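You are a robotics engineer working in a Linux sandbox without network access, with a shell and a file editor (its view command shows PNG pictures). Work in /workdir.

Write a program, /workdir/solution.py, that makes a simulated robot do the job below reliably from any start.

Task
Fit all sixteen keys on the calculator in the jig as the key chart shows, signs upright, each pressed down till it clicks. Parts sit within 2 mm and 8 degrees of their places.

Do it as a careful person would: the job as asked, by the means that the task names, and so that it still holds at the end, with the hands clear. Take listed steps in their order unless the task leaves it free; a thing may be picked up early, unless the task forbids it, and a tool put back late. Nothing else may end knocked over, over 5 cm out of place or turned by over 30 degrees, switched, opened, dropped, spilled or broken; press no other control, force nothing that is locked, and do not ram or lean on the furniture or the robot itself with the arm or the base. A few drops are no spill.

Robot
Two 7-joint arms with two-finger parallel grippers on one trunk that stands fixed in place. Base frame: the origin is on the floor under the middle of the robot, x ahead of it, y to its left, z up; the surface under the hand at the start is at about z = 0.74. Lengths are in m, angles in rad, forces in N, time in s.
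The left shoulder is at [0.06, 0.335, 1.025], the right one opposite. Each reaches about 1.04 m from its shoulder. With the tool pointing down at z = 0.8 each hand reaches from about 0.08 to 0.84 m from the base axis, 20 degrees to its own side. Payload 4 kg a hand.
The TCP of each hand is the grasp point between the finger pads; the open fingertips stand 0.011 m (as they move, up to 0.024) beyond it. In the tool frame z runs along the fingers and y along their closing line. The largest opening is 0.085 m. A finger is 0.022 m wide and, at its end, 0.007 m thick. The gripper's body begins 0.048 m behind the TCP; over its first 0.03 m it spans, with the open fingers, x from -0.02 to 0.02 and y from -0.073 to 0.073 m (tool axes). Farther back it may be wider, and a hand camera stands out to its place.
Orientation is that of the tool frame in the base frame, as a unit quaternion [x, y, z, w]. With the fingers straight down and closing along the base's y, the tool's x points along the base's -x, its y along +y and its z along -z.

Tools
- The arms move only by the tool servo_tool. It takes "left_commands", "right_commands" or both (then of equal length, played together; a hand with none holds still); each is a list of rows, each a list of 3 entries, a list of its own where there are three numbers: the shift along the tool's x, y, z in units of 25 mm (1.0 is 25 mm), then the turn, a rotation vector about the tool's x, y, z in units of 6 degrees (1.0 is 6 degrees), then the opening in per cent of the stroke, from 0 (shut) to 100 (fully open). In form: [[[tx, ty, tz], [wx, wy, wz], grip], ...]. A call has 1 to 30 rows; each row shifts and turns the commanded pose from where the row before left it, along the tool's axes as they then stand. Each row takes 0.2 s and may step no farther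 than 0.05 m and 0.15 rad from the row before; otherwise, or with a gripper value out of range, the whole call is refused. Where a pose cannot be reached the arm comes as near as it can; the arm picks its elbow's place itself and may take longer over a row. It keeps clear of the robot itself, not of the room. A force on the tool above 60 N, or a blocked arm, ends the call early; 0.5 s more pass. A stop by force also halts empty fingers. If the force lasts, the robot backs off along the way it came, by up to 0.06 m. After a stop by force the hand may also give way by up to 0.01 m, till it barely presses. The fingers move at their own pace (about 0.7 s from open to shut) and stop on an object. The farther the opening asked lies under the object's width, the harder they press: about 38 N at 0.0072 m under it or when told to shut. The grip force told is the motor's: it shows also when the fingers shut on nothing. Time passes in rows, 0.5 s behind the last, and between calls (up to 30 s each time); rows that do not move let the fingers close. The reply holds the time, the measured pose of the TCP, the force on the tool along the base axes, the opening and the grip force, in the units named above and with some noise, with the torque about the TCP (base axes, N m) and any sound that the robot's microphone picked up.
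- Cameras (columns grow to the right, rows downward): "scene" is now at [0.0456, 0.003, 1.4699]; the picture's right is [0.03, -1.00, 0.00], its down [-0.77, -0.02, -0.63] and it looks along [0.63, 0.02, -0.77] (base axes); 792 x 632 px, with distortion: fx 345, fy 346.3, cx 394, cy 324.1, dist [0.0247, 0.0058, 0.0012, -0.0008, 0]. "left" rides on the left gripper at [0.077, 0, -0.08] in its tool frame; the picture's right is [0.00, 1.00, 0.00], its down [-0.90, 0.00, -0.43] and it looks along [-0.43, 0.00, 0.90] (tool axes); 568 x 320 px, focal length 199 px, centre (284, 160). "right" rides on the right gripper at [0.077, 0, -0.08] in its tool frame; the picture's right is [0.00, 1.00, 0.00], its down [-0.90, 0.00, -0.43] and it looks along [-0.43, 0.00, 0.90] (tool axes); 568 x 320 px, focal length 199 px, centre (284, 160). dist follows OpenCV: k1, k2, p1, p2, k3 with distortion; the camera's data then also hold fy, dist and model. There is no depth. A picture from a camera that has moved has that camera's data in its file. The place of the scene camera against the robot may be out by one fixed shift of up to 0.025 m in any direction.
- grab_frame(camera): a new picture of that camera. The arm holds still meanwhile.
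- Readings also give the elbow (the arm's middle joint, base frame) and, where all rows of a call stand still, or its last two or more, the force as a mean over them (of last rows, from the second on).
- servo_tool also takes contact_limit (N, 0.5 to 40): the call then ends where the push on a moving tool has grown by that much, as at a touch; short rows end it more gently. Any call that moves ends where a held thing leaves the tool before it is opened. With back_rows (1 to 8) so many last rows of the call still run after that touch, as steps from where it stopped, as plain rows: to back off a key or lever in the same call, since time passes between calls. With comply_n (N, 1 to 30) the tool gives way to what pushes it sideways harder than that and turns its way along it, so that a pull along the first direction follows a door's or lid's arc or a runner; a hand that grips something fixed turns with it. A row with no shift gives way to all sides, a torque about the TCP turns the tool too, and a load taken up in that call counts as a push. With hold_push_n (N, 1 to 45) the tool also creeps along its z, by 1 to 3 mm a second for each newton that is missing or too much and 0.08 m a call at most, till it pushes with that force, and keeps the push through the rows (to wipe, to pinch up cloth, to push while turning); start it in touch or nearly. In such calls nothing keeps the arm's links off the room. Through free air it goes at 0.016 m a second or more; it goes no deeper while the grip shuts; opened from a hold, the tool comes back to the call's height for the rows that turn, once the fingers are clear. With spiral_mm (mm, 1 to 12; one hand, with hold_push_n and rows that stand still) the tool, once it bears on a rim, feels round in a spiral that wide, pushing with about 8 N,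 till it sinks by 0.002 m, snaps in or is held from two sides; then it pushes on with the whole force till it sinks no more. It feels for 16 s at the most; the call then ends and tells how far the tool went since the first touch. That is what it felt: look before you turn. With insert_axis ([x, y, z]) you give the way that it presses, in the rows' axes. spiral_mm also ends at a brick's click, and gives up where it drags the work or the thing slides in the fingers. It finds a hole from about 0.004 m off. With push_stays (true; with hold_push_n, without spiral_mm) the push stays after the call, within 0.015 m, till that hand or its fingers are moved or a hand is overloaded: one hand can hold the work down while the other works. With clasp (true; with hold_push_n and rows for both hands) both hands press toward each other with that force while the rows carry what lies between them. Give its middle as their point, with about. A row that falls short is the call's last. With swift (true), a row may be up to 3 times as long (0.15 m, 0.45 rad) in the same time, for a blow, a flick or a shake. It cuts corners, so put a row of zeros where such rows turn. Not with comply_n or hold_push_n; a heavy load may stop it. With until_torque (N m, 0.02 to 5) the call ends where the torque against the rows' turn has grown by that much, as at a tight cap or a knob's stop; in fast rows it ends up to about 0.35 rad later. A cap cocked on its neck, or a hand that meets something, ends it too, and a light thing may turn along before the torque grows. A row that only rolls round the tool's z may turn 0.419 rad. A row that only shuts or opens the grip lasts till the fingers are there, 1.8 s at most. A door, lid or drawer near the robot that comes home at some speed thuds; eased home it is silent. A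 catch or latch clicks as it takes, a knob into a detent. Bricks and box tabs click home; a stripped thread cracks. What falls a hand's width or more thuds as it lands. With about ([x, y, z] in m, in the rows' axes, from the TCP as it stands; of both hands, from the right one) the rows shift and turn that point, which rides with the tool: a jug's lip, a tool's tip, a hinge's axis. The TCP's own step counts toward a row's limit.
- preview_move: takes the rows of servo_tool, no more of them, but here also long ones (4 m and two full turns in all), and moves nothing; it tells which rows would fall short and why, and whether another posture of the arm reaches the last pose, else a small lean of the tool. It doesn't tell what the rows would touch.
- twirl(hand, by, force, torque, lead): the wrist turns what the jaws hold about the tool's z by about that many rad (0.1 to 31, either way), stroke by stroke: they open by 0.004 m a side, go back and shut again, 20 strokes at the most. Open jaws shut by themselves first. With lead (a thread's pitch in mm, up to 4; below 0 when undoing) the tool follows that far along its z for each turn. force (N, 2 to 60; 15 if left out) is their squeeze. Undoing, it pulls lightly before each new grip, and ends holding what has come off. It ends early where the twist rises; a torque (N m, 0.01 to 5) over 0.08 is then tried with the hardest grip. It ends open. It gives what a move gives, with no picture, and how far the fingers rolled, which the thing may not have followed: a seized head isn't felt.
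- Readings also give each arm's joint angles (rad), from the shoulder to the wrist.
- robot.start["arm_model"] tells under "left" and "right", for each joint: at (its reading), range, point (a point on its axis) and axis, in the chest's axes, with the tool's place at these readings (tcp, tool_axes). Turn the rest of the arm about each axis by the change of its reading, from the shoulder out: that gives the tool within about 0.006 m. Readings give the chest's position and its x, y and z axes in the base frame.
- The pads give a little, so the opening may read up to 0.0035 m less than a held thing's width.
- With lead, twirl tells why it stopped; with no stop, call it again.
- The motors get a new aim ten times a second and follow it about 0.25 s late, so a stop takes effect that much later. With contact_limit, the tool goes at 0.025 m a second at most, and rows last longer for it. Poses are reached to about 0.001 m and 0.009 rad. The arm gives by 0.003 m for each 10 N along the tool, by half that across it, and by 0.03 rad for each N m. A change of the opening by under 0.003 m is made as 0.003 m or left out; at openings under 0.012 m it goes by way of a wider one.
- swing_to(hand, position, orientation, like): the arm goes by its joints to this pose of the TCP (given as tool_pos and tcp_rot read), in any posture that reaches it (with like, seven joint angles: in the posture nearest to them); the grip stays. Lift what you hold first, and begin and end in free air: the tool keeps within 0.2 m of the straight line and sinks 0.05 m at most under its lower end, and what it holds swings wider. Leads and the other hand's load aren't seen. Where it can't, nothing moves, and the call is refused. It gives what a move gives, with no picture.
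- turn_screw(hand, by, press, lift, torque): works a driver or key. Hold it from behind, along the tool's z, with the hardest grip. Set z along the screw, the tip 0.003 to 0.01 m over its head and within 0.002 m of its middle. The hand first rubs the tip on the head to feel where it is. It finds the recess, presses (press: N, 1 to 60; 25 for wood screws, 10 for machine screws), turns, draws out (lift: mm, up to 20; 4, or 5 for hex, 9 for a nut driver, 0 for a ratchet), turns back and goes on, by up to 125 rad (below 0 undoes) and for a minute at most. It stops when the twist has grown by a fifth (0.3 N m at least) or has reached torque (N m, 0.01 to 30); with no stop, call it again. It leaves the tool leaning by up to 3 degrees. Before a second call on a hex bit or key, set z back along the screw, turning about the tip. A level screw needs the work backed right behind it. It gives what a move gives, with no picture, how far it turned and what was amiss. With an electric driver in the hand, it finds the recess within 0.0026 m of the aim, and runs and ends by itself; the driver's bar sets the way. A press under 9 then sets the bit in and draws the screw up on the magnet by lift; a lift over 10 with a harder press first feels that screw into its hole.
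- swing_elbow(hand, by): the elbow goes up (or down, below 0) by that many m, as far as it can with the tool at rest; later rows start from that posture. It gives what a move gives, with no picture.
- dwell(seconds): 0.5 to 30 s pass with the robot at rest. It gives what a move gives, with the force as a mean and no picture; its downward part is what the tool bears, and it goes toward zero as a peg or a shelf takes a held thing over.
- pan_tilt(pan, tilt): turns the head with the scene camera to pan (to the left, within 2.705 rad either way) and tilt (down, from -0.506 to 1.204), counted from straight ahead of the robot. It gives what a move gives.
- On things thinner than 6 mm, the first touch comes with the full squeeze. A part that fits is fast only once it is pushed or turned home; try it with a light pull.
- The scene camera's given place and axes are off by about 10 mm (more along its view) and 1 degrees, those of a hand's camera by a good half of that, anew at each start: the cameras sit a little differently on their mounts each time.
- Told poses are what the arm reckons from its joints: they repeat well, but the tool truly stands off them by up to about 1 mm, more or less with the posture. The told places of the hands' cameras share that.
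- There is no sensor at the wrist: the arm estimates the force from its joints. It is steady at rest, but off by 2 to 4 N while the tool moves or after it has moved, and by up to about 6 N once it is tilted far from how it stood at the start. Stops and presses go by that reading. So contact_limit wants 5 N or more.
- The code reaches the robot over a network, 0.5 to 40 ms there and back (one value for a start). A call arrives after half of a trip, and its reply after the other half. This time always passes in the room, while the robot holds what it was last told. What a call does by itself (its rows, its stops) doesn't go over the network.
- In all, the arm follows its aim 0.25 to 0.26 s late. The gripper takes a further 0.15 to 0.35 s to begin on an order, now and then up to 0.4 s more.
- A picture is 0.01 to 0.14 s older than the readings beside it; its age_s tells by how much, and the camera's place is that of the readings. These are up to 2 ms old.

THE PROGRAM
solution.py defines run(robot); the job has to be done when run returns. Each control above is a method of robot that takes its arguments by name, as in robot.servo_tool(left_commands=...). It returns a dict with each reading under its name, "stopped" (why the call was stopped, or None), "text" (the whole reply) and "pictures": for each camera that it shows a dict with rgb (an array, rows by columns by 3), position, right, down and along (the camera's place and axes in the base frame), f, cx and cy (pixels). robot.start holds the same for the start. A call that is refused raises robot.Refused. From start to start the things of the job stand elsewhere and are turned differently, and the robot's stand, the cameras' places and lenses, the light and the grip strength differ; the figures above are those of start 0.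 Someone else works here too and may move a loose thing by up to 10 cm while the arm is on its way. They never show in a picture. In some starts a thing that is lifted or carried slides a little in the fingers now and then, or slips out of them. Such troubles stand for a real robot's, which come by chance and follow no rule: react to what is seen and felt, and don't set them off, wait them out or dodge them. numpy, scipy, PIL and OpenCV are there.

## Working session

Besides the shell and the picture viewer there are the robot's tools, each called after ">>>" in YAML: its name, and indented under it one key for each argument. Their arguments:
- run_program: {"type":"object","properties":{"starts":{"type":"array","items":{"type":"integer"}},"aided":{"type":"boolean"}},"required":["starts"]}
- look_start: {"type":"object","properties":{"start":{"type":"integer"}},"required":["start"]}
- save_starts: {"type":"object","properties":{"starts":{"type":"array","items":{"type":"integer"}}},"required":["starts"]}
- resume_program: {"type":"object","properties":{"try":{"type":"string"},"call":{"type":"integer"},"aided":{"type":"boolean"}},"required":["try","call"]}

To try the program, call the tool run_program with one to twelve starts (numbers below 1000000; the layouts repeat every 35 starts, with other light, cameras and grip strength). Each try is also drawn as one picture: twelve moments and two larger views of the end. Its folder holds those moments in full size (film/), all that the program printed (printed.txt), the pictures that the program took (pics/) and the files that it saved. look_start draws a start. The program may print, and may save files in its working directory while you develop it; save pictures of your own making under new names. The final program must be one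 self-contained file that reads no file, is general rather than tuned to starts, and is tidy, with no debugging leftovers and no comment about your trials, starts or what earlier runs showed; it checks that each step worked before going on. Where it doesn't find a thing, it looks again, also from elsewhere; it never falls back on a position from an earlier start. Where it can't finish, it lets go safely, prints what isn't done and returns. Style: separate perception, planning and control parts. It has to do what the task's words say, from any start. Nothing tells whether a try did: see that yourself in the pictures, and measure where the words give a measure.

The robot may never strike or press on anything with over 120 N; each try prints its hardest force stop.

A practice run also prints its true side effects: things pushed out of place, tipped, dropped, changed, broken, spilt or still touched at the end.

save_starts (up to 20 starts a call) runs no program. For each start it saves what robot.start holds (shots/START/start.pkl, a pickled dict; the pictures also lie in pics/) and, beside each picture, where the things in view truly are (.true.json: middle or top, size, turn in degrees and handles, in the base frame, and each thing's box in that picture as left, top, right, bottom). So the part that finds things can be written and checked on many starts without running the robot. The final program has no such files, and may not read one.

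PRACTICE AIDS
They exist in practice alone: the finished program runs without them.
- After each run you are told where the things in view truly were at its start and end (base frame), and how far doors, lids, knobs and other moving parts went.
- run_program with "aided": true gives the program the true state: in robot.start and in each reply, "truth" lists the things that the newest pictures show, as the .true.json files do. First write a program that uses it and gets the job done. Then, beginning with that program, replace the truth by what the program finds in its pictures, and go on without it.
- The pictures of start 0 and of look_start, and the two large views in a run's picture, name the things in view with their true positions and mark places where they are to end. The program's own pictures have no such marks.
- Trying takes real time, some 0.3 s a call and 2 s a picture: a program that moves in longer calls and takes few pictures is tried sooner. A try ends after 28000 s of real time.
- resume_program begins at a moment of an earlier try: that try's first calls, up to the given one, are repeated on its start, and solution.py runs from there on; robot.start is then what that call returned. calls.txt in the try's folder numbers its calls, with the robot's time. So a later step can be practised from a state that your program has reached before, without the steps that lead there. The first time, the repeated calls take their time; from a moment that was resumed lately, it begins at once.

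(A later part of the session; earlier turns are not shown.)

```bash
cd /workdir && ls && ls runs && cat runs/010_start1/log.txt | head -150 && cat runs/010_start1/printed.txt | head -40
```

```text
__pycache__
dev
parts
pics
runs
shots
solution.py
start0
v
003_start4
004_start12
005_start12
006_start12
007_start12
008_start12
009_start12
009_start24
009_start4
010_start1
  13.7 park left [0.274, 0.799, -0.6, 1.059, 0.422, 1.403, 2.246]
  22.8 stopped right stopped in row 9 (right hand): the force on the tool changed by as much as was asked; the commanded pose now lies on the row's line, as far along as the tool got [-3.1, 0.0, 1.8] 0.0
  23.5 touch right 766.3 766.32 [-4.0, -0.4, 5.3]
  42.2 calibrated right (648.2 -99.4 740.3 y-90 t0) -89.93 0.27 [ 4.64  3.73  2.72 -6.08  0.48  9.28] 7 7
  42.2 park right [0.684, 1.033, 0.714, 1.035, -0.63, 1.271, -1.22]
  54.6 stopped left stopped in row 10 (left hand): the force on the tool changed by as much as was asked; the commanded pose now lies on the row's line, as far along as the tool got [-0.5, 1.4, 0.1] 0.0
  55.4 touch left 765.84 765.77 [-2.1, 2.7, 4.0]
  60.4 miss [ 2.6  -1.97  1.62] [ 0.12 -0.08  0.18] [0.679, 1.145, -0.548, 0.599, 0.546, 1.215, 2.29]
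  72.0 calibrated left (648.4 -100.5 739.8 y-90 t0) -90.01 0.21 [-2.24 -1.31 -8.43  0.71 -9.8   3.83] 7 7
  80.5 chart True
  82.3 chart True
  82.3 park left [0.618, 0.789, -0.265, 1.075, 0.935, 0.885, 1.925]
  91.1 chart True
  91.1 chart (64.6 232.9 111.8 y-1 t60) 1.0
 101.2 park right [-0.175, 0.405, -0.141, 1.894, 0.072, 0.848, 2.704]
 117.3   spot [825.  192.5 752.3] (822.4 191.1 760.3 y132 t0) ev 238.04 sh 0.68 5 True
 117.3   spot [692.5 197.5 752.3] (692.1 197.0 760.3 y139 t0) ev 280.05 sh 0.83 5 True
 117.3   spot [782.5 -67.5 752.3] (781.3 -66.7 760.3 y92 t0) ev 238.37 sh 0.81 5 True
 117.3   spot [ 612.5 -387.5  752.3] (611.3 -387.3 760.3 y25 t0) ev 274.31 sh 0.81 5 True
 117.3   spot [510.  210.  752.3] (510.1 210.0 760.3 y41 t0) ev 216.86 sh 0.84 4 True
 117.3   spot [720.    7.5 752.3] (721.0 7.6 760.3 y157 t0) ev 265.86 sh 0.81 5 True
 117.3   spot [ 787.5 -200.   752.3] (788.2 -199.3 760.3 y39 t0) ev 162.37 sh 0.48 5 True
 117.3   spot [ 447.5 -267.5  752.3] (447.1 -267.5 760.3 y17 t0) ev 144.49 sh 0.54 4 True
 117.3   spot [490.  -77.5 752.3] (491.2 -78.1 760.3 y33 t0) ev 213.5 sh 0.73 5 True
 117.3   spot [627.5 172.5 752.3] (627.6 173.4 760.3 y15 t0) ev 283.52 sh 0.88 5 True
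 117.3   spot [ 935.  -310.   752.3] (910.9 -304.4 755.2 y-57 t102) ev 111.55 sh 0.35 5 True
 117.3   spot [ 507.5 -157.5  752.3] (507.5 -158.5 760.3 y16 t0) ev 267.97 sh 0.86 5 True
 117.3   spot [542.5 -85.  752.3] (542.4 -86.1 760.3 y165 t0) ev 261.98 sh 0.83 5 True
 117.3   spot [495.   17.5 752.3] (495.7 16.1 760.3 y168 t0) ev 260.04 sh 0.83 5 True
 117.3   spot [ 462.5 -177.5  752.3] (464.2 -176.0 760.3 y89 t0) ev 189.83 sh 0.57 5 True
 117.3   spot [ 567.5 -150.   752.3] (570.0 -149.3 760.3 y162 t0) ev 263.58 sh 0.86 5 True
 117.3   spot [ 892.5 -305.   752.3] (868.4 -309.5 852.8 y98 t66) ev 19.97 sh 0.41 5 True
 117.3   spot [670.   -2.5 752.3] (672.2 -6.8 760.3 y148 t0) ev 232.58 sh 0.73 5 True
 117.3   spot [ 872.5 -302.5  752.3] (863.6 -304.0 815.4 y169 t160) ev 0.17 sh 0.0 5 True
 117.3   spot [ 980.  -477.5  752.3] (968.1 -495.4 759.5 y6 t23) ev 16.9 sh 0.21 1 True
 117.3   spot [807.5 182.5 752.3] (822.4 191.1 760.3 y132 t0) ev 119.89 sh 0.34 5 False
 117.3   spot [ 782.5 -590.   752.3] (802.3 -584.9 760.2 y6 t27) ev 25.11 sh 0.31 1 True
 117.3   spot [842.5 202.5 752.3] (828.3 195.8 749.2 y128 t130) ev 77.46 sh 0.23 5 False
 117.3   spot [957.5 135.  752.3] (942.5 153.5 758.9 y0 t30) ev -54.95 sh -0.85 1 True
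 117.3   spot [810.  -57.5 752.3] (821.2 -72.8 743.4 y87 t134) ev 52.51 sh 0.26 5 False
 117.3   spot [812.5 -37.5 752.3] (819.7 -51.5 746.0 y86 t139) ev 10.54 sh 0.04 5 False
 117.3   spot [810.  -17.5 752.3] (813.7 -6.4 765.6 y91 t41) ev 0.93 sh 0.0 5 True
 117.3   spot [810.    5.  752.3] (816.4 18.6 764.8 y79 t38) ev -3.17 sh -0.01 5 True
 117.3   spot [812.5  65.  752.3] (820.8 71.0 759.3 y94 t43) ev 13.07 sh 0.05 5 True
 117.3   spot [815.   85.  752.3] (826.1 73.8 783.0 y120 t40) ev -76.64 sh -0.32 5 True
 117.3   spot [812.5  25.  752.3] (831.7 33.5 781.2 y130 t70) ev -119.94 sh -0.36 5 True
 117.3   spot [ 955.  -305.   752.3] (940.0 -288.8 974.4 y0 t170) ev 0.0 sh 0.0 4 True
 117.3   spot [815.   45.  752.3] (826.6 48.0 779.6 y150 t80) ev -87.62 sh -0.33 5 True
 117.3   spot [ 807.5 -202.5  752.3] (812.0 -195.8 752.9 y89 t127) ev 40.36 sh 0.12 5 True
 117.3   spot [ 852.5 -300.   752.3] (846.2 -277.3 820.1 y-118 t104) ev 9.67 sh 0.23 5 True
 117.3 survey 26 views 17 keys ['(671.8 75.5 740.3 y-90 t0)', '(672.0 -274.4 740.3 y-90 t0)']
 117.3 KEY (464.2 -176.0 760.3 y89 t0)
 150.4   study 30 (464.0 -175.7 760.3 y89 t0) ev 158.98 sh 0.61 newest 0.71
 150.4   read divide rev True lead 70.07 turn 1.26 like 0.98
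 150.4   plan right seats 17.0 4.5 lean 0.0 -0.0 tip [ 0.    0.   -5.25] (681.2 -139.9 776.3 y-90 t0) [-0.335, 0.117, 0.056, 1.96, -0.009, 1.066, 2.335]
 150.4 park left [0.733, 1.077, -0.429, 0.949, 0.407, 1.185, 2.112]
 157.6 no route right (360.1 -450.1 980.1 y111 t180) (464.0 -175.7 814.0 y89 t180) [-0.335, 0.117, 0.056, 1.96, -0.009, 1.066, 2.335] Posture(stretch=np.float64(0.445297996784495), swing=np.float64(-5.322550522952981e-09), bend=np.float64(0.6662158088470773), roll=np.float64(4.319665242749092), joints=[0.37571663526765553, 0.6069645490704615, 0.0, 1.8684122956805065, 5.322550522952981e-09, 0.6662158088470773, 1.1780725891592985])
 157.6 SETBACK a move was refused: 104.94117647058823 is not a number from 0 to 100
 157.6 park right [-0.335, 0.117, 0.056, 1.96, -0.009, 1.066, 2.335]
 160.0 survey 0 views 0 keys []
 160.0 park left [-0.415, 0.117, -0.042, 1.967, 0.009, 1.058, 2.309]
 162.8 park right [-0.333, 0.119, 0.056, 1.96, -0.009, 1.068, 2.335]
 163.6 survey 0 views 0 keys []
 163.6 park left [-0.415, 0.117, -0.042, 1.967, 0.009, 1.058, 2.309]
 164.4 park right [-0.333, 0.119, 0.056, 1.96, -0.009, 1.068, 2.335]
 165.2 survey 0 views 0 keys []
 165.2 park left [-0.415, 0.117, -0.042, 1.967, 0.009, 1.058, 2.309]
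 166.0 park right [-0.335, 0.11, 0.056, 1.97, -0.009, 1.058, 2.337]
 166.8 survey 0 views 0 keys []
 166.8 park left [-0.415, 0.117, -0.044, 1.967, 0.009, 1.058, 2.309]
 167.6 park right [-0.335, 0.11, 0.056, 1.97, -0.009, 1.058, 2.337]
 168.4 survey 0 views 0 keys []
 168.4 park left [-0.415, 0.117, -0.044, 1.963, 0.009, 1.061, 2.309]
 169.2 park right [-0.335, 0.11, 0.056, 1.97, -0.009, 1.058, 2.337]
 170.0 survey 0 views 0 keys []
 170.0 park left [-0.417, 0.117, -0.042, 1.965, 0.009, 1.061, 2.311]
 170.8 park right [-0.332, 0.117, 0.054, 1.965, -0.002, 1.059, 2.328]
 171.6 survey 0 views 0 keys []
 171.6 park left [-0.419, 0.115, -0.042, 1.965, 0.009, 1.061, 2.32]
 172.4 park right [-0.332, 0.113, 0.054, 1.967, -0.002, 1.061, 2.327]
 173.2 survey 0 views 0 keys []
 173.2 park left [-0.419, 0.115, -0.042, 1.965, 0.009, 1.061, 2.32]
 174.0 park right [-0.332, 0.113, 0.054, 1.965, -0.002, 1.063, 2.328]
 174.8 survey 0 views 0 keys []
 174.8 park left [-0.417, 0.119, -0.042, 1.962, 0.009, 1.061, 2.318]
 175.6 park right [-0.332, 0.113, 0.054, 1.965, -0.002, 1.063, 2.328]
 176.4 survey 0 views 0 keys []
 176.4 park left [-0.417, 0.119, -0.042, 1.963, 0.009, 1.061, 2.318]
 177.2 park right [-0.332, 0.113, 0.054, 1.965, -0.002, 1.063, 2.328]
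 178.0 survey 0 views 0 keys []
 178.0 park left [-0.421, 0.119, -0.04, 1.963, 0.002, 1.063, 2.32]
 178.8 park right [-0.332, 0.113, 0.054, 1.965, -0.002, 1.063, 2.328]
 179.7 survey 0 views 0 keys []
 179.7 park left [-0.421, 0.119, -0.04, 1.963, 0.002, 1.063, 2.32]
 180.4 park right [-0.337, 0.113, 0.056, 1.969, -0.009, 1.061, 2.337]
 181.2 survey 0 views 0 keys []
 181.2 park left [-0.421, 0.119, -0.04, 1.963, 0.002, 1.063, 2.32]
 182.1 check seven seven False 0.0 0.0 0.0
 182.1 check eight seven False 0.0 0.0 0.0
 182.1 check nine seven False 0.0 0.0 0.0
 182.1 check divide seven False 0.0 0.0 0.0
 182.1 check four seven False 0.0 0.0 0.0
 182.1 check five seven False 0.0 0.0 0.0
 182.1 check six seven False 0.0 0.0 0.0
 182.1 check times seven False 0.0 0.0 0.0
 182.1 check one seven False 0.0 0.0 0.0
 182.1 check two seven False 0.0 0.0 0.0
 182.1 check three seven False 0.0 0.0 0.0
 182.1 check minus seven False 0.0 0.0 0.0
 182.1 check clear seven False 0.0 0.0 0.0
 182.1 check zero seven False 0.0 0.0 0.0
 182.1 check equals seven False 0.0 0.0 0.0
 182.1 check plus seven False 0.0 0.0 0.0
 183.2 END [(0, 0), (0, 1), (0, 2), (0, 3), (1, 0), (1, 1), (1, 2), (1, 3), (2, 0), (2, 1), (2, 2), (2, 3), (3, 0), (3, 1), (3, 2), (3, 3)]
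setback: a move was refused: 104.94117647058823 is not a number from 0 to 100
not done: the keys in (row, column) [(1, 1), (1, 2), (1, 3), (1, 4), (2, 1), (2, 2), (2, 3), (2, 4), (3, 1), (3, 2), (3, 3), (3, 4), (4, 1), (4, 2), (4, 3), (4, 4)]
```

```bash
cd /workdir && wc -l parts/*.py && cat dev/build.sh && cat dev/lib.py
```

```text
   18 parts/00_head.py
   15 parts/05_dev.py
  156 parts/10_geometry.py
   45 parts/15_things.py
  239 parts/20_view.py
  126 parts/22_calc.py
  134 parts/24_scene.py
  117 parts/26_chart.py
  217 parts/28_keys.py
   68 parts/40_reach.py
  121 parts/44_room.py
  162 parts/46_grasp.py
  136 parts/60_arm.py
   75 parts/70_robot.py
  191 parts/72_study.py
  173 parts/74_carry.py
  117 parts/90_job.py
 2110 total
#!/bin/bash
# build.sh            -> development build with #DEV lines
# build.sh final      -> clean build
# build.sh file.py    -> parts (without the job) + that file
cd /workdir
if [ "$1" = final ]; then cat parts/*.py | grep -v '#DEV' > solution.py
elif [ -n "$1" ]; then cat $(ls parts/*.py | grep -v '/9') $1 > solution.py
else cat parts/*.py > solution.py; fi
python3 -m py_compile solution.py
import sys,glob,pickle,json,os
sys.path.insert(0,'/workdir')
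src=''.join(open(f).read() for f in sorted(glob.glob('/workdir/parts/*.py')))
exec(compile(src,'parts','exec'))
from PIL import Image
def load_run(d):
    V=pickle.load(open(d+'/views.pkl','rb'))
    pics=[p for p in sorted(glob.glob(d+'/pics/*.png'),key=lambda p:int(os.path.basename(p).split('_')[0])) if not os.path.basename(p).startswith('000') and 'scene' not in p]
    cams={h:Camera(h) for h in HANDS}
    out=[]
    for v,p in zip(V,pics):
        j=json.load(open(p[:-4]+'.json'))
        pic=dict(rgb=np.array(Image.open(p).convert('RGB')),f=v['f'],cx=284,cy=160)
        w=View(cams[v['hand']],pic,Pose(v['rot'],v['pos']),v['gap']); w.tag=v['tag']; w.file=p; w.rec=v
        cams[v['hand']].mount=Pose(*v['mount'])
        out.append(w)
    return cams,out
def calibrated(d,tags=('cal','survey','lookout')):
    cams,V=load_run(d); F={}
    for h in HANDS:
        cams[h].mount=CAMERA_MOUNT
        F[h]=calibrate(cams[h],[v for v in V if v.tag in tags and v.camera.hand==h],0.74)
    for v in V:
        if v.camera.hand=='right': v.tool=v.tool.shifted(F['left'].pos-F['right'].pos); v.cache={}
    return F['left'],V
def wire(im,v,pose,ext,sc,col=(0,255,255),off=(0,0)):
    P=corners(ext); p=(v.project(pose(P))+0.5-off)*sc-0.5
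    for i in range(8):
        for b in (1,2,4):
            if not i&b: cv2.line(im,tuple(np.round(p[i]*8).astype(int)),tuple(np.round(p[i|b]*8).astype(int)),col,1,cv2.LINE_AA,3)
def bgr(x): return np.ascontiguousarray(np.clip(x,0,255).astype(np.uint8)[...,::-1])
def tile(ims,cols):
    h=max(i.shape[0] for i in ims); w=max(i.shape[1] for i in ims)
    ims=[cv2.copyMakeBorder(i,0,h-i.shape[0],0,w-i.shape[1],0) for i in ims]
    while len(ims)%cols: ims.append(ims[0]*0)
    return np.vstack([np.hstack(ims[r:r+cols]) for r in range(0,len(ims),cols)])
def truth(s):
    T={}
    for f in glob.glob(f'/workdir/shots/{s%35}/pics/*.true.json'):
        for t in json.load(open(f))['things']: T[t['name'].split()[0]]=t
    return T
```

```bash
cd /workdir && cat parts/00_head.py parts/05_dev.py parts/10_geometry.py parts/15_things.py parts/20_view.py
```

```text
"""Fit the sixteen keys on the calculator in the jig, as the key chart shows.

The program has four parts: geometry (frames and the sizes of things),
perception (what the hand cameras show), planning (reach, clearance, grasps)
and control (moves of the arms and the steps of the job).
Lengths are in m and angles in rad unless a name says otherwise.
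"""
import copy
import functools
import itertools
from dataclasses import dataclass, field

import cv2
import numpy as np
from numpy.lib.stride_tricks import sliding_window_view
from scipy.optimize import least_squares
from scipy.spatial.transform import Rotation

import pickle, time  #DEV
np.set_printoptions(precision=2, suppress=True, linewidth=200)  #DEV
VIEWS, TAG, NOW, LOG = [], [''], [0.0], []  #DEV
def log(*a):  #DEV
    if not LOG: LOG.append(open('log.txt', 'w'))  #DEV
    print('%6.1f' % NOW[0], *[round(float(x), 2) if isinstance(x, (float, np.floating)) else x for x in a], file=LOG[0], flush=True)  #DEV
def record(view, arm):  #DEV
    view.number = len(VIEWS)  #DEV
    VIEWS.append(dict(tag=TAG[0], hand=arm.hand, rot=view.tool.rot, pos=view.tool.pos, gap=view.gap, f=view.focal, t=arm.reading['t'], mount=(arm.camera.mount.rot, arm.camera.mount.pos), shift=arm.shift.copy()))  #DEV
    pickle.dump(VIEWS, open('views.pkl', 'wb'))  #DEV
def keep(name, thing):  #DEV
    with open('kept.pkl', 'ab') as out: pickle.dump((name, NOW[0], len(VIEWS), thing), out)  #DEV
def pp(pose):  #DEV
    return '(%.1f %.1f %.1f y%.0f t%.0f)' % (*(pose.pos * 1000), np.degrees(pose.yaw), np.degrees(pose.tilt))  #DEV
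NAMES = 'seven eight nine divide four five six times one two three minus clear zero equals plus'.split()  #DEV

# =============================================================================
# Geometry
# =============================================================================

MM = 0.001
UP = np.array([0.0, 0.0, 1.0])
HANDS = ("left", "right")


def turn(axis, angle):
    """Rotation matrix about a unit axis."""
    return Rotation.from_rotvec(np.asarray(axis, float) * angle).as_matrix()


def unit(vector):
    return vector / max(np.linalg.norm(vector), 1e-12)


def wrap(angle):
    return (angle + np.pi) % (2 * np.pi) - np.pi


class Pose:
    """A rigid frame: axes (columns of rot) and origin (pos)."""

    def __init__(self, rot=None, pos=(0, 0, 0)):
        self.rot = np.eye(3) if rot is None else np.asarray(rot, float)
        self.pos = np.asarray(pos, float)

    @classmethod
    def flat(cls, x, y, z, yaw):
        return cls(turn(UP, yaw), (x, y, z))

    @classmethod
    def nudge(cls, six):
        """The small motion made of a shift and a rotation vector."""
        return cls(Rotation.from_rotvec(six[3:6]).as_matrix(), six[:3])

    def __matmul__(self, other):
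        return Pose(self.rot @ other.rot, self.rot @ other.pos + self.pos)

    def __call__(self, points):
        return np.asarray(points, float) @ self.rot.T + self.pos

    def inverse(self):
        return Pose(self.rot.T, -self.rot.T @ self.pos)

    def shifted(self, shift):
        return Pose(self.rot, self.pos + shift)

    def raised(self, height):
        return self.shifted(UP * height)

    @property
    def yaw(self):
        return np.arctan2(self.rot[1, 0], self.rot[0, 0])

    @property
    def tilt(self):
        return np.arccos(np.clip(self.rot[2, 2], -1, 1))

    def angle_to(self, other):
        return np.arccos(np.clip((np.trace(self.rot.T @ other.rot) - 1) / 2, -1, 1))


def box(x0, x1, y0, y1, z0, z1):
    """An upright box, given in mm, as its low and high corner in m."""
    return np.array([[x0, y0, z0], [x1, y1, z1]], float) * MM


def corners(extent):
    return np.array(list(itertools.product(*extent.T)))


def surface(extent, spacing):
    """Points on the faces of a box, its edges and corners among them."""
    ticks = [np.linspace(low, high, int(np.ceil((high - low) / spacing)) + 1) for low, high in extent.T]
    points = np.stack(np.meshgrid(*ticks, indexing="ij"), axis=-1).reshape(-1, 3)
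    return points[(np.isclose(points, extent[0]) | np.isclose(points, extent[1])).any(axis=1)]


def ray_hits(extent, origins, directions):
    """Whether the segments from origins along directions pass through a box."""
    directions = np.where(abs(directions) < 1e-12, 1e-12, directions)
    low, high = (extent[0] - origins) / directions, (extent[1] - origins) / directions
    enter, leave = np.minimum(low, high).max(axis=-1), np.maximum(low, high).min(axis=-1)
    return (enter < leave) & (leave > 0) & (enter < 1)


def grown(extent, margin):
    return extent + np.array([[-margin], [margin]])


class Solid:
    """A box in a frame of its own."""

    def __init__(self, pose, extent):
        self.pose, self.extent, self.local = pose, extent, pose.inverse()
        self.corners = pose(corners(extent))

    def distance(self, points):
        """From the box's surface, below 0 inside it."""
        local = self.local(points)
        over = np.maximum(self.extent[0] - local, local - self.extent[1])
        return np.linalg.norm(np.maximum(over, 0), axis=-1) + np.minimum(over.max(axis=-1), 0)

    def crosses(self, starts, ends, margin=0.0):
        starts = self.local(starts)
        return ray_hits(grown(self.extent, margin), starts, self.local(ends) - starts)

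    def top(self, points):
        """The height at which a plumb line through each point meets the box, else 0."""
        origins, down = self.local(points * (1, 1, 0) + 2 * UP), -self.pose.rot[2]
        down = np.where(abs(down) < 1e-9, 1e-9, down)
        low, high = (self.extent[0] - origins) / down, (self.extent[1] - origins) / down
        enter, leave = np.minimum(low, high).max(axis=-1), np.maximum(low, high).min(axis=-1)
        return np.where(enter < leave, 2 - enter, 0.0)


FINGERS_DOWN = np.diag([-1.0, 1.0, -1.0])


def tool_rot(yaw, lean=(0.0, 0.0, 0.0)):
    """Fingers down, turned by yaw, then leant by a level rotation vector."""
    return Rotation.from_rotvec(lean).as_matrix() @ turn(UP, yaw) @ FINGERS_DOWN


def yaw_and_lean(rot):
    """The inverse of tool_rot."""
    axis = np.cross(UP, -rot[:, 2])
    lean = unit(axis) * np.arctan2(np.linalg.norm(axis), -rot[2, 2])
    level = Rotation.from_rotvec(-lean).as_matrix() @ rot @ FINGERS_DOWN
    return np.arctan2(level[1, 0], level[0, 0]), lean


# The hand, in the tool frame.
STROKE = 0.085
CAMERA_MOUNT = Pose(turn((0, 1, 0), -np.radians(25.47)) @ turn(UP, np.pi / 2), (0.077, 0, -0.08))


def fingertip(gap):
    """How far the fingertips stand beyond the TCP at this opening."""
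    return np.sqrt(0.057 ** 2 - (gap / 2 - 0.006) ** 2) - 0.0327

FINGERTIPS = np.array([(x * MM, y * MM, fingertip(0)) for x in (-11, 11) for y in (-7, 7)])  # of the shut hand


def finger_boxes(gap, side):
    """A finger's pad, its back, its joint and its links at this opening."""
    half, tip = gap / 2 / MM, fingertip(gap) / MM
    parts = [(11, 0, 7.2, -38, 0), (11, 7, 12.5, -45, -11), (19, -2, 16, -50, -36), (19, -2, 34, -75, -43)]
    return [box(-x, x, *sorted((side * (half + y0), side * (half + y1))), tip + z0, tip + z1)
            for x, y0, y1, z0, z1 in parts]



# A key, in its own frame: origin at the middle of the sign's face, x to the
# sign's right, y to the sign's top, z out of the face.
CAP = box(-11, 11, -8.5, 8.5, -10, 0)
STEM = box(-4, 4, -2.5, 2.5, -20, -10)
KEY_MIDDLE = np.array([0, 0, -7 * MM])
KEY_CORNERS = np.vstack([corners(CAP), corners(STEM)])
KEY_HEIGHT, STEM_LENGTH = 20 * MM, 10 * MM

# The calculator in its jig: origin on the bench under the middle of the
# sockets, x to the right along the rows, y towards the display.
BENCH_HEIGHT_GUESS = 0.74
DECK_HEIGHT = 26 * MM
DECK_SIZE = np.array([122.6, 98.4]) * MM
SOCKET_RIM = np.array([9.8, 6.4]) * MM
CELLS = list(itertools.product(range(4), range(4)))
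JIG_PLATE = box(-87.5, 87.5, -66, 114, 0, 6)
CASE = box(-61.5, 61.5, -50, 98, 0, 26)
DISPLAY_POSE = Pose(turn((1, 0, 0), np.radians(15.8)), (0, 48.5 * MM, DECK_HEIGHT))
DISPLAY = box(-61.5, 61.5, 0, 51, -14, 0)
JIG_BLOCKS = [box(*sorted((side * x0, side * 75)), y0, y1, 0, 18) for side in (1, -1)
              for x0, y0, y1 in ((35, -63.5, -51), (62.5, -63.5, -23), (35, 99, 111.5), (62.5, 71, 111.5))]
TRAY = box(-50, 50, -90, 90, 0, 14.5)

# The key chart: origin at the middle of its sixteen cells, x to the right, y up the card.
CHART_PITCH = np.array([54.3, 52.5]) * MM
CHART_CARD = box(-292, 132, -135, 200, -12, 0)
CHART_SLOPE = np.radians(59)
CHART_SCALE = 2.78


def socket(cell):
    """The mouth of the socket in this row (0 at the display) and column (0 at the left)."""
    row, column = cell
    return np.array([(column - 1.5) * 27 * MM, (1.5 - row) * 22 * MM, DECK_HEIGHT])


def seat(cell):
    """The pose of a key that is pressed home there."""
    return Pose(pos=socket(cell) + UP * (KEY_HEIGHT - STEM_LENGTH))


def key_solids(pose):
    return [Solid(pose, CAP), Solid(pose, STEM)]


# =============================================================================
# Perception: pictures
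# =============================================================================

EDGE_STEP = 1.6  # the change of tone across a plain edge


def sample(image, pixels):
    """Interpolated values of an image at (..., 2) pixel positions."""
    flat = np.asarray(pixels, np.float32).reshape(-1, 2)
    padded = np.zeros((-(-len(flat) // 512) * 512, 2), np.float32)
    padded[:len(flat)] = flat
    values = cv2.remap(image, padded.reshape(-1, 512, 2), None, cv2.INTER_LINEAR, borderMode=cv2.BORDER_REPLICATE)
    channels = image.shape[2:]
    return values.reshape((-1,) + channels)[:len(flat)].reshape(pixels.shape[:-1] + channels)


class Camera:
    """A hand's camera; its mount is corrected once it has seen the calculator."""

    def __init__(self, hand):
        self.hand = hand
        self.mount = CAMERA_MOUNT


class View:
    """One picture, with the pose of the tool that took it."""

    def __init__(self, camera, picture, tool, gap):
        self.camera, self.tool, self.gap = camera, tool, gap
        self.rgb = np.asarray(picture["rgb"], np.float32)
        self.grey = self.rgb.mean(axis=2)
        self.tone = np.sqrt(self.rgb + 10)
        self.focal = picture["f"]
        self.centre = np.array([picture["cx"], picture["cy"]]) - 0.5
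        self.cache = {}

    def shifted(self, shift):
        view = copy.copy(self)
        view.tool, view.cache = self.tool.shifted(shift), {}
        return view

    @property
    def eye(self):
        return self.cached("eye", lambda: self.tool @ self.camera.mount)

    def project(self, points, eye=None):
        local = (eye or self.eye).inverse()(points)
        return local[..., :2] / np.maximum(local[..., 2:], 1e-3) * self.focal + self.centre

    def rays(self, pixels):
        flat = (np.asarray(pixels, float) - self.centre) / self.focal
        return np.concatenate([flat, np.ones_like(flat[..., :1])], axis=-1) @ self.eye.rot.T

    def on_plane(self, pixels, frame):
        """Where the rays through these pixels meet the plane z = 0 of a frame, in that frame."""
        rays, origin = self.rays(pixels) @ frame.rot, frame.inverse()(self.eye.pos)
        return origin - rays * origin[2] / np.minimum(rays[..., 2:], -1e-3)

    def on_level(self, pixels, height):
        return self.on_plane(pixels, Pose(pos=UP * height)) + UP * height

    def pixel_size(self, point):
        return self.eye.inverse()(point)[..., 2] / self.focal

    def outline(self, points, mask, value=1):
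        """Draw the convex hull of points in space into a mask."""
        if self.eye.inverse()(points)[:, 2].min() > 0.004:
            hull = cv2.convexHull(np.round(self.project(points) * 8).astype(np.int32))
            cv2.fillConvexPoly(mask, hull, value, shift=3)

    def cached(self, name, make):
        mount, value = self.cache.get(name, (None, None))
        if mount is not self.camera.mount:
            value = make()
            self.cache[name] = (self.camera.mount, value)
        return value

    @property
    def clear(self):
        """1 where the picture shows the room, 0 on the hand's own fingers and at its rim."""
        def make():
            mask = np.zeros(self.grey.shape, np.uint8)
            for side in (1, -1):
                parts = [corners(extent) for extent in finger_boxes(self.gap, side)]
                parts[-1] = np.vstack([parts[-1], corners(box(-20, 20, 0, 75 * side, -70, -48))])
                for part in parts:
                    self.outline(self.tool(part), mask)
            mask[[0, -1], :] = mask[:, [0, -1]] = 1
            return 1.0 - cv2.dilate(mask, np.ones((3, 3), np.uint8)).astype(np.float32)
        return self.cached("clear", make)

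    def shows(self, points):
        return (sample(self.clear, self.project(points)) > 0.9) & (self.pixel_size(points) > 0)

    @property
    def bench(self):
        """From 0 to 1: how much each pixel has the colour of the blue-green mat on the bench."""
        def make():
            red, green, blue = np.moveaxis(cv2.GaussianBlur(self.rgb, (0, 0), 0.5), 2, 0) + 4
            red, blue = red / green, blue / green
            likely = (red < 0.62) & (blue > 0.5) & (blue < 1.15) & (self.clear > 0)
            if likely.sum() < 500:
                return np.zeros_like(green)
            usual_red, usual_green, usual_blue = (np.median(channel[likely]) for channel in (red, green, blue))
            return (np.clip((usual_red + 0.36 - red) / 0.18, 0, 1) * np.clip((2.1 - green / usual_green) / 0.4, 0, 1)
                    * np.clip((0.30 - abs(blue - usual_blue)) / 0.15, 0, 1) * self.clear).astype(np.float32)
        return self.cached("bench", make)

    def rectify(self, frame, size, step, image=None):  #DEV
        return sample(self.rgb if image is None else image, self.project(frame(plane_grid(size, step))))  #DEV

def in_sight(view, points, solids):
    """Which points neither the hand nor one of these boxes hides."""
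    seen = view.shows(points)
    for solid in solids:
        seen &= ~solid.crosses(points, view.eye.pos, -1.0 * MM)
    return seen


def plane_grid(size, step):
    """Points on the plane z = 0 about its origin, laid out as a picture with y upward."""
    columns, rows = (np.arange(round(length / step)) - (round(length / step) - 1) / 2 for length in size)
    x, y = np.meshgrid(columns * step, -rows * step)
    return np.stack([x, y, np.zeros_like(x)], axis=-1)


@dataclass
class Edges:
    """Points on the edges of a thing, each with the edge's direction and a direction across it."""
    points: np.ndarray
    along: np.ndarray
    outward: np.ndarray

    @classmethod
    def rectangle(cls, middle, size, spacing, margin=0.6 * MM):
        """The rim of a level rectangle."""
        parts = []
        for axis, sign in itertools.product((0, 1), (1, -1)):
            along, outward = np.eye(3)[1 - axis], np.eye(3)[axis] * sign
            half = size[1 - axis] / 2 - margin
            steps = np.linspace(-half, half, max(2, round(2 * half / spacing) + 1))[:, None]
            parts.append(cls(middle + outward * size[axis] / 2 + steps * along,
                             np.tile(along, (len(steps), 1)), np.tile(outward, (len(steps), 1))))
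        return cls.join(parts)

    @classmethod
    def of_box(cls, extent, spacing):
        """The twelve edges of a box."""
        parts = []
        for axis, ends in itertools.product(range(3), itertools.product((0, 1), repeat=2)):
            others = [k for k in range(3) if k != axis]
            count = max(1, round((extent[1, axis] - extent[0, axis]) / spacing))
            points, along, outward = np.zeros((3, count, 3))
            points[:, axis] = np.interp((np.arange(count) + 0.5) / count, (0, 1), extent[:, axis])
            points[:, others], along[:, axis], outward[:, others] = extent[ends, others], 1, 2 * np.array(ends) - 1
            parts.append(cls(points, along, outward))
        return cls.join(parts)

    @classmethod
    def join(cls, parts):
        return cls(*(np.vstack([getattr(part, name) for part in parts]) for name in ("points", "along", "outward")))

    def __getitem__(self, chosen):
        return Edges(self.points[chosen], self.along[chosen], self.outward[chosen])

    def in_view(self, view, pose):
        """Pixel positions and outward unit normals."""
        pixels = view.project(pose(self.points))
        along = view.project(pose(self.points + self.along * MM)) - pixels
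        outward = view.project(pose(self.points + self.outward * MM)) - pixels
        normals = along[:, ::-1] * (1, -1) / (np.linalg.norm(along, axis=1, keepdims=True) + 1e-9)
        return pixels, normals * np.where((normals * outward).sum(axis=1) < 0, -1, 1)[:, None]


def find_edges(image, pixels, normals, reach, polarity=0):
    """Seek the steepest step within reach along each normal: its pixel position and its slope.

    With polarity 1 the image has to get brighter along the normal, with -1 darker.
    """
    offsets = np.arange(-reach - 0.75, reach + 0.76, 0.5)
    across = normals[:, ::-1] * (1, -1)
    line = pixels[:, None] + offsets[None, :, None] * normals[:, None]
    profile = sum(sample(image, line + side * across[:, None]) for side in (-0.7, 0, 0.7)) / 3
    slope = profile[:, 2:] - profile[:, :-2]
    slope = np.linalg.norm(slope, axis=2) if slope.ndim == 3 else polarity * slope if polarity else abs(slope)
    offsets = offsets[1:-1]
    near = np.exp(-0.5 * (offsets / (1.2 * reach)) ** 2)
    peaks = (slope[:, 1:-1] >= slope[:, :-2]) & (slope[:, 1:-1] >= slope[:, 2:])
    best = np.argmax(slope[:, 1:-1] * near[1:-1] * peaks, axis=1) + 1
    rows = np.arange(len(pixels))
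    before, top, after = (slope[rows, best + k] for k in (-1, 0, 1))
    shift = offsets[best] + 0.5 * np.clip(0.5 * (after - before) / np.maximum(2 * top - before - after, 1e-6), -1, 1)
    return pixels + shift[:, None] * normals, np.maximum(top, 0) * peaks[rows, best - 1]



def align(pose, measure, spread, reaches, pivot=None):
    """Move a pose till its edges lie on those measured in pictures.

    measure(pose, reach) lists (view, points on the thing, pixels, normals).
    The motion is sought in the frame pivot, and spread says how far each of
    its three shifts and three turns is likely to go.
    """
    pivot = pivot or Pose(pos=pose.pos)
    inside, spread, motion = pivot.inverse() @ pose, np.asarray(spread, float), np.zeros(6)

    def moved(motion):
        return pivot @ Pose.nudge(motion) @ inside
    for reach in reaches:
        measured = [entry for entry in measure(moved(motion), reach) if len(entry[1])]
        if not measured:
            break

        def misses(motion):
            place = moved(motion)
            return np.concatenate([((view.project(place(points)) - pixels) * normals).sum(axis=1)
                                   for view, points, pixels, normals in measured])
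        errors = misses(motion)
        slopes = np.column_stack([(misses(motion + 1e-6 * axis) - errors) / 1e-6 for axis in np.eye(6)]) * spread
        step = np.zeros(6)
        for _ in range(4):
            weights = 1 / (1 + ((errors + slopes @ step) / (0.3 * reach)) ** 2)
            weighted = slopes.T * weights
            step = -np.linalg.solve(weighted @ slopes + np.eye(6), weighted @ errors + motion / spread)
        motion = motion + step * spread
    return moved(motion)


def colour_edges(view, edges, pose, reach):
    """An entry for align: those of these edges at which the picture shows a step in colour."""
    if len(edges.points) == 0:
        return view, edges.points, None, None
    pixels, normals = edges.in_view(view, pose)
    found, slope = find_edges(view.tone, pixels, normals, reach)
    sharp = slope > 0.25 * EDGE_STEP
    return view, edges.points[sharp], found[sharp], normals[sharp]
```

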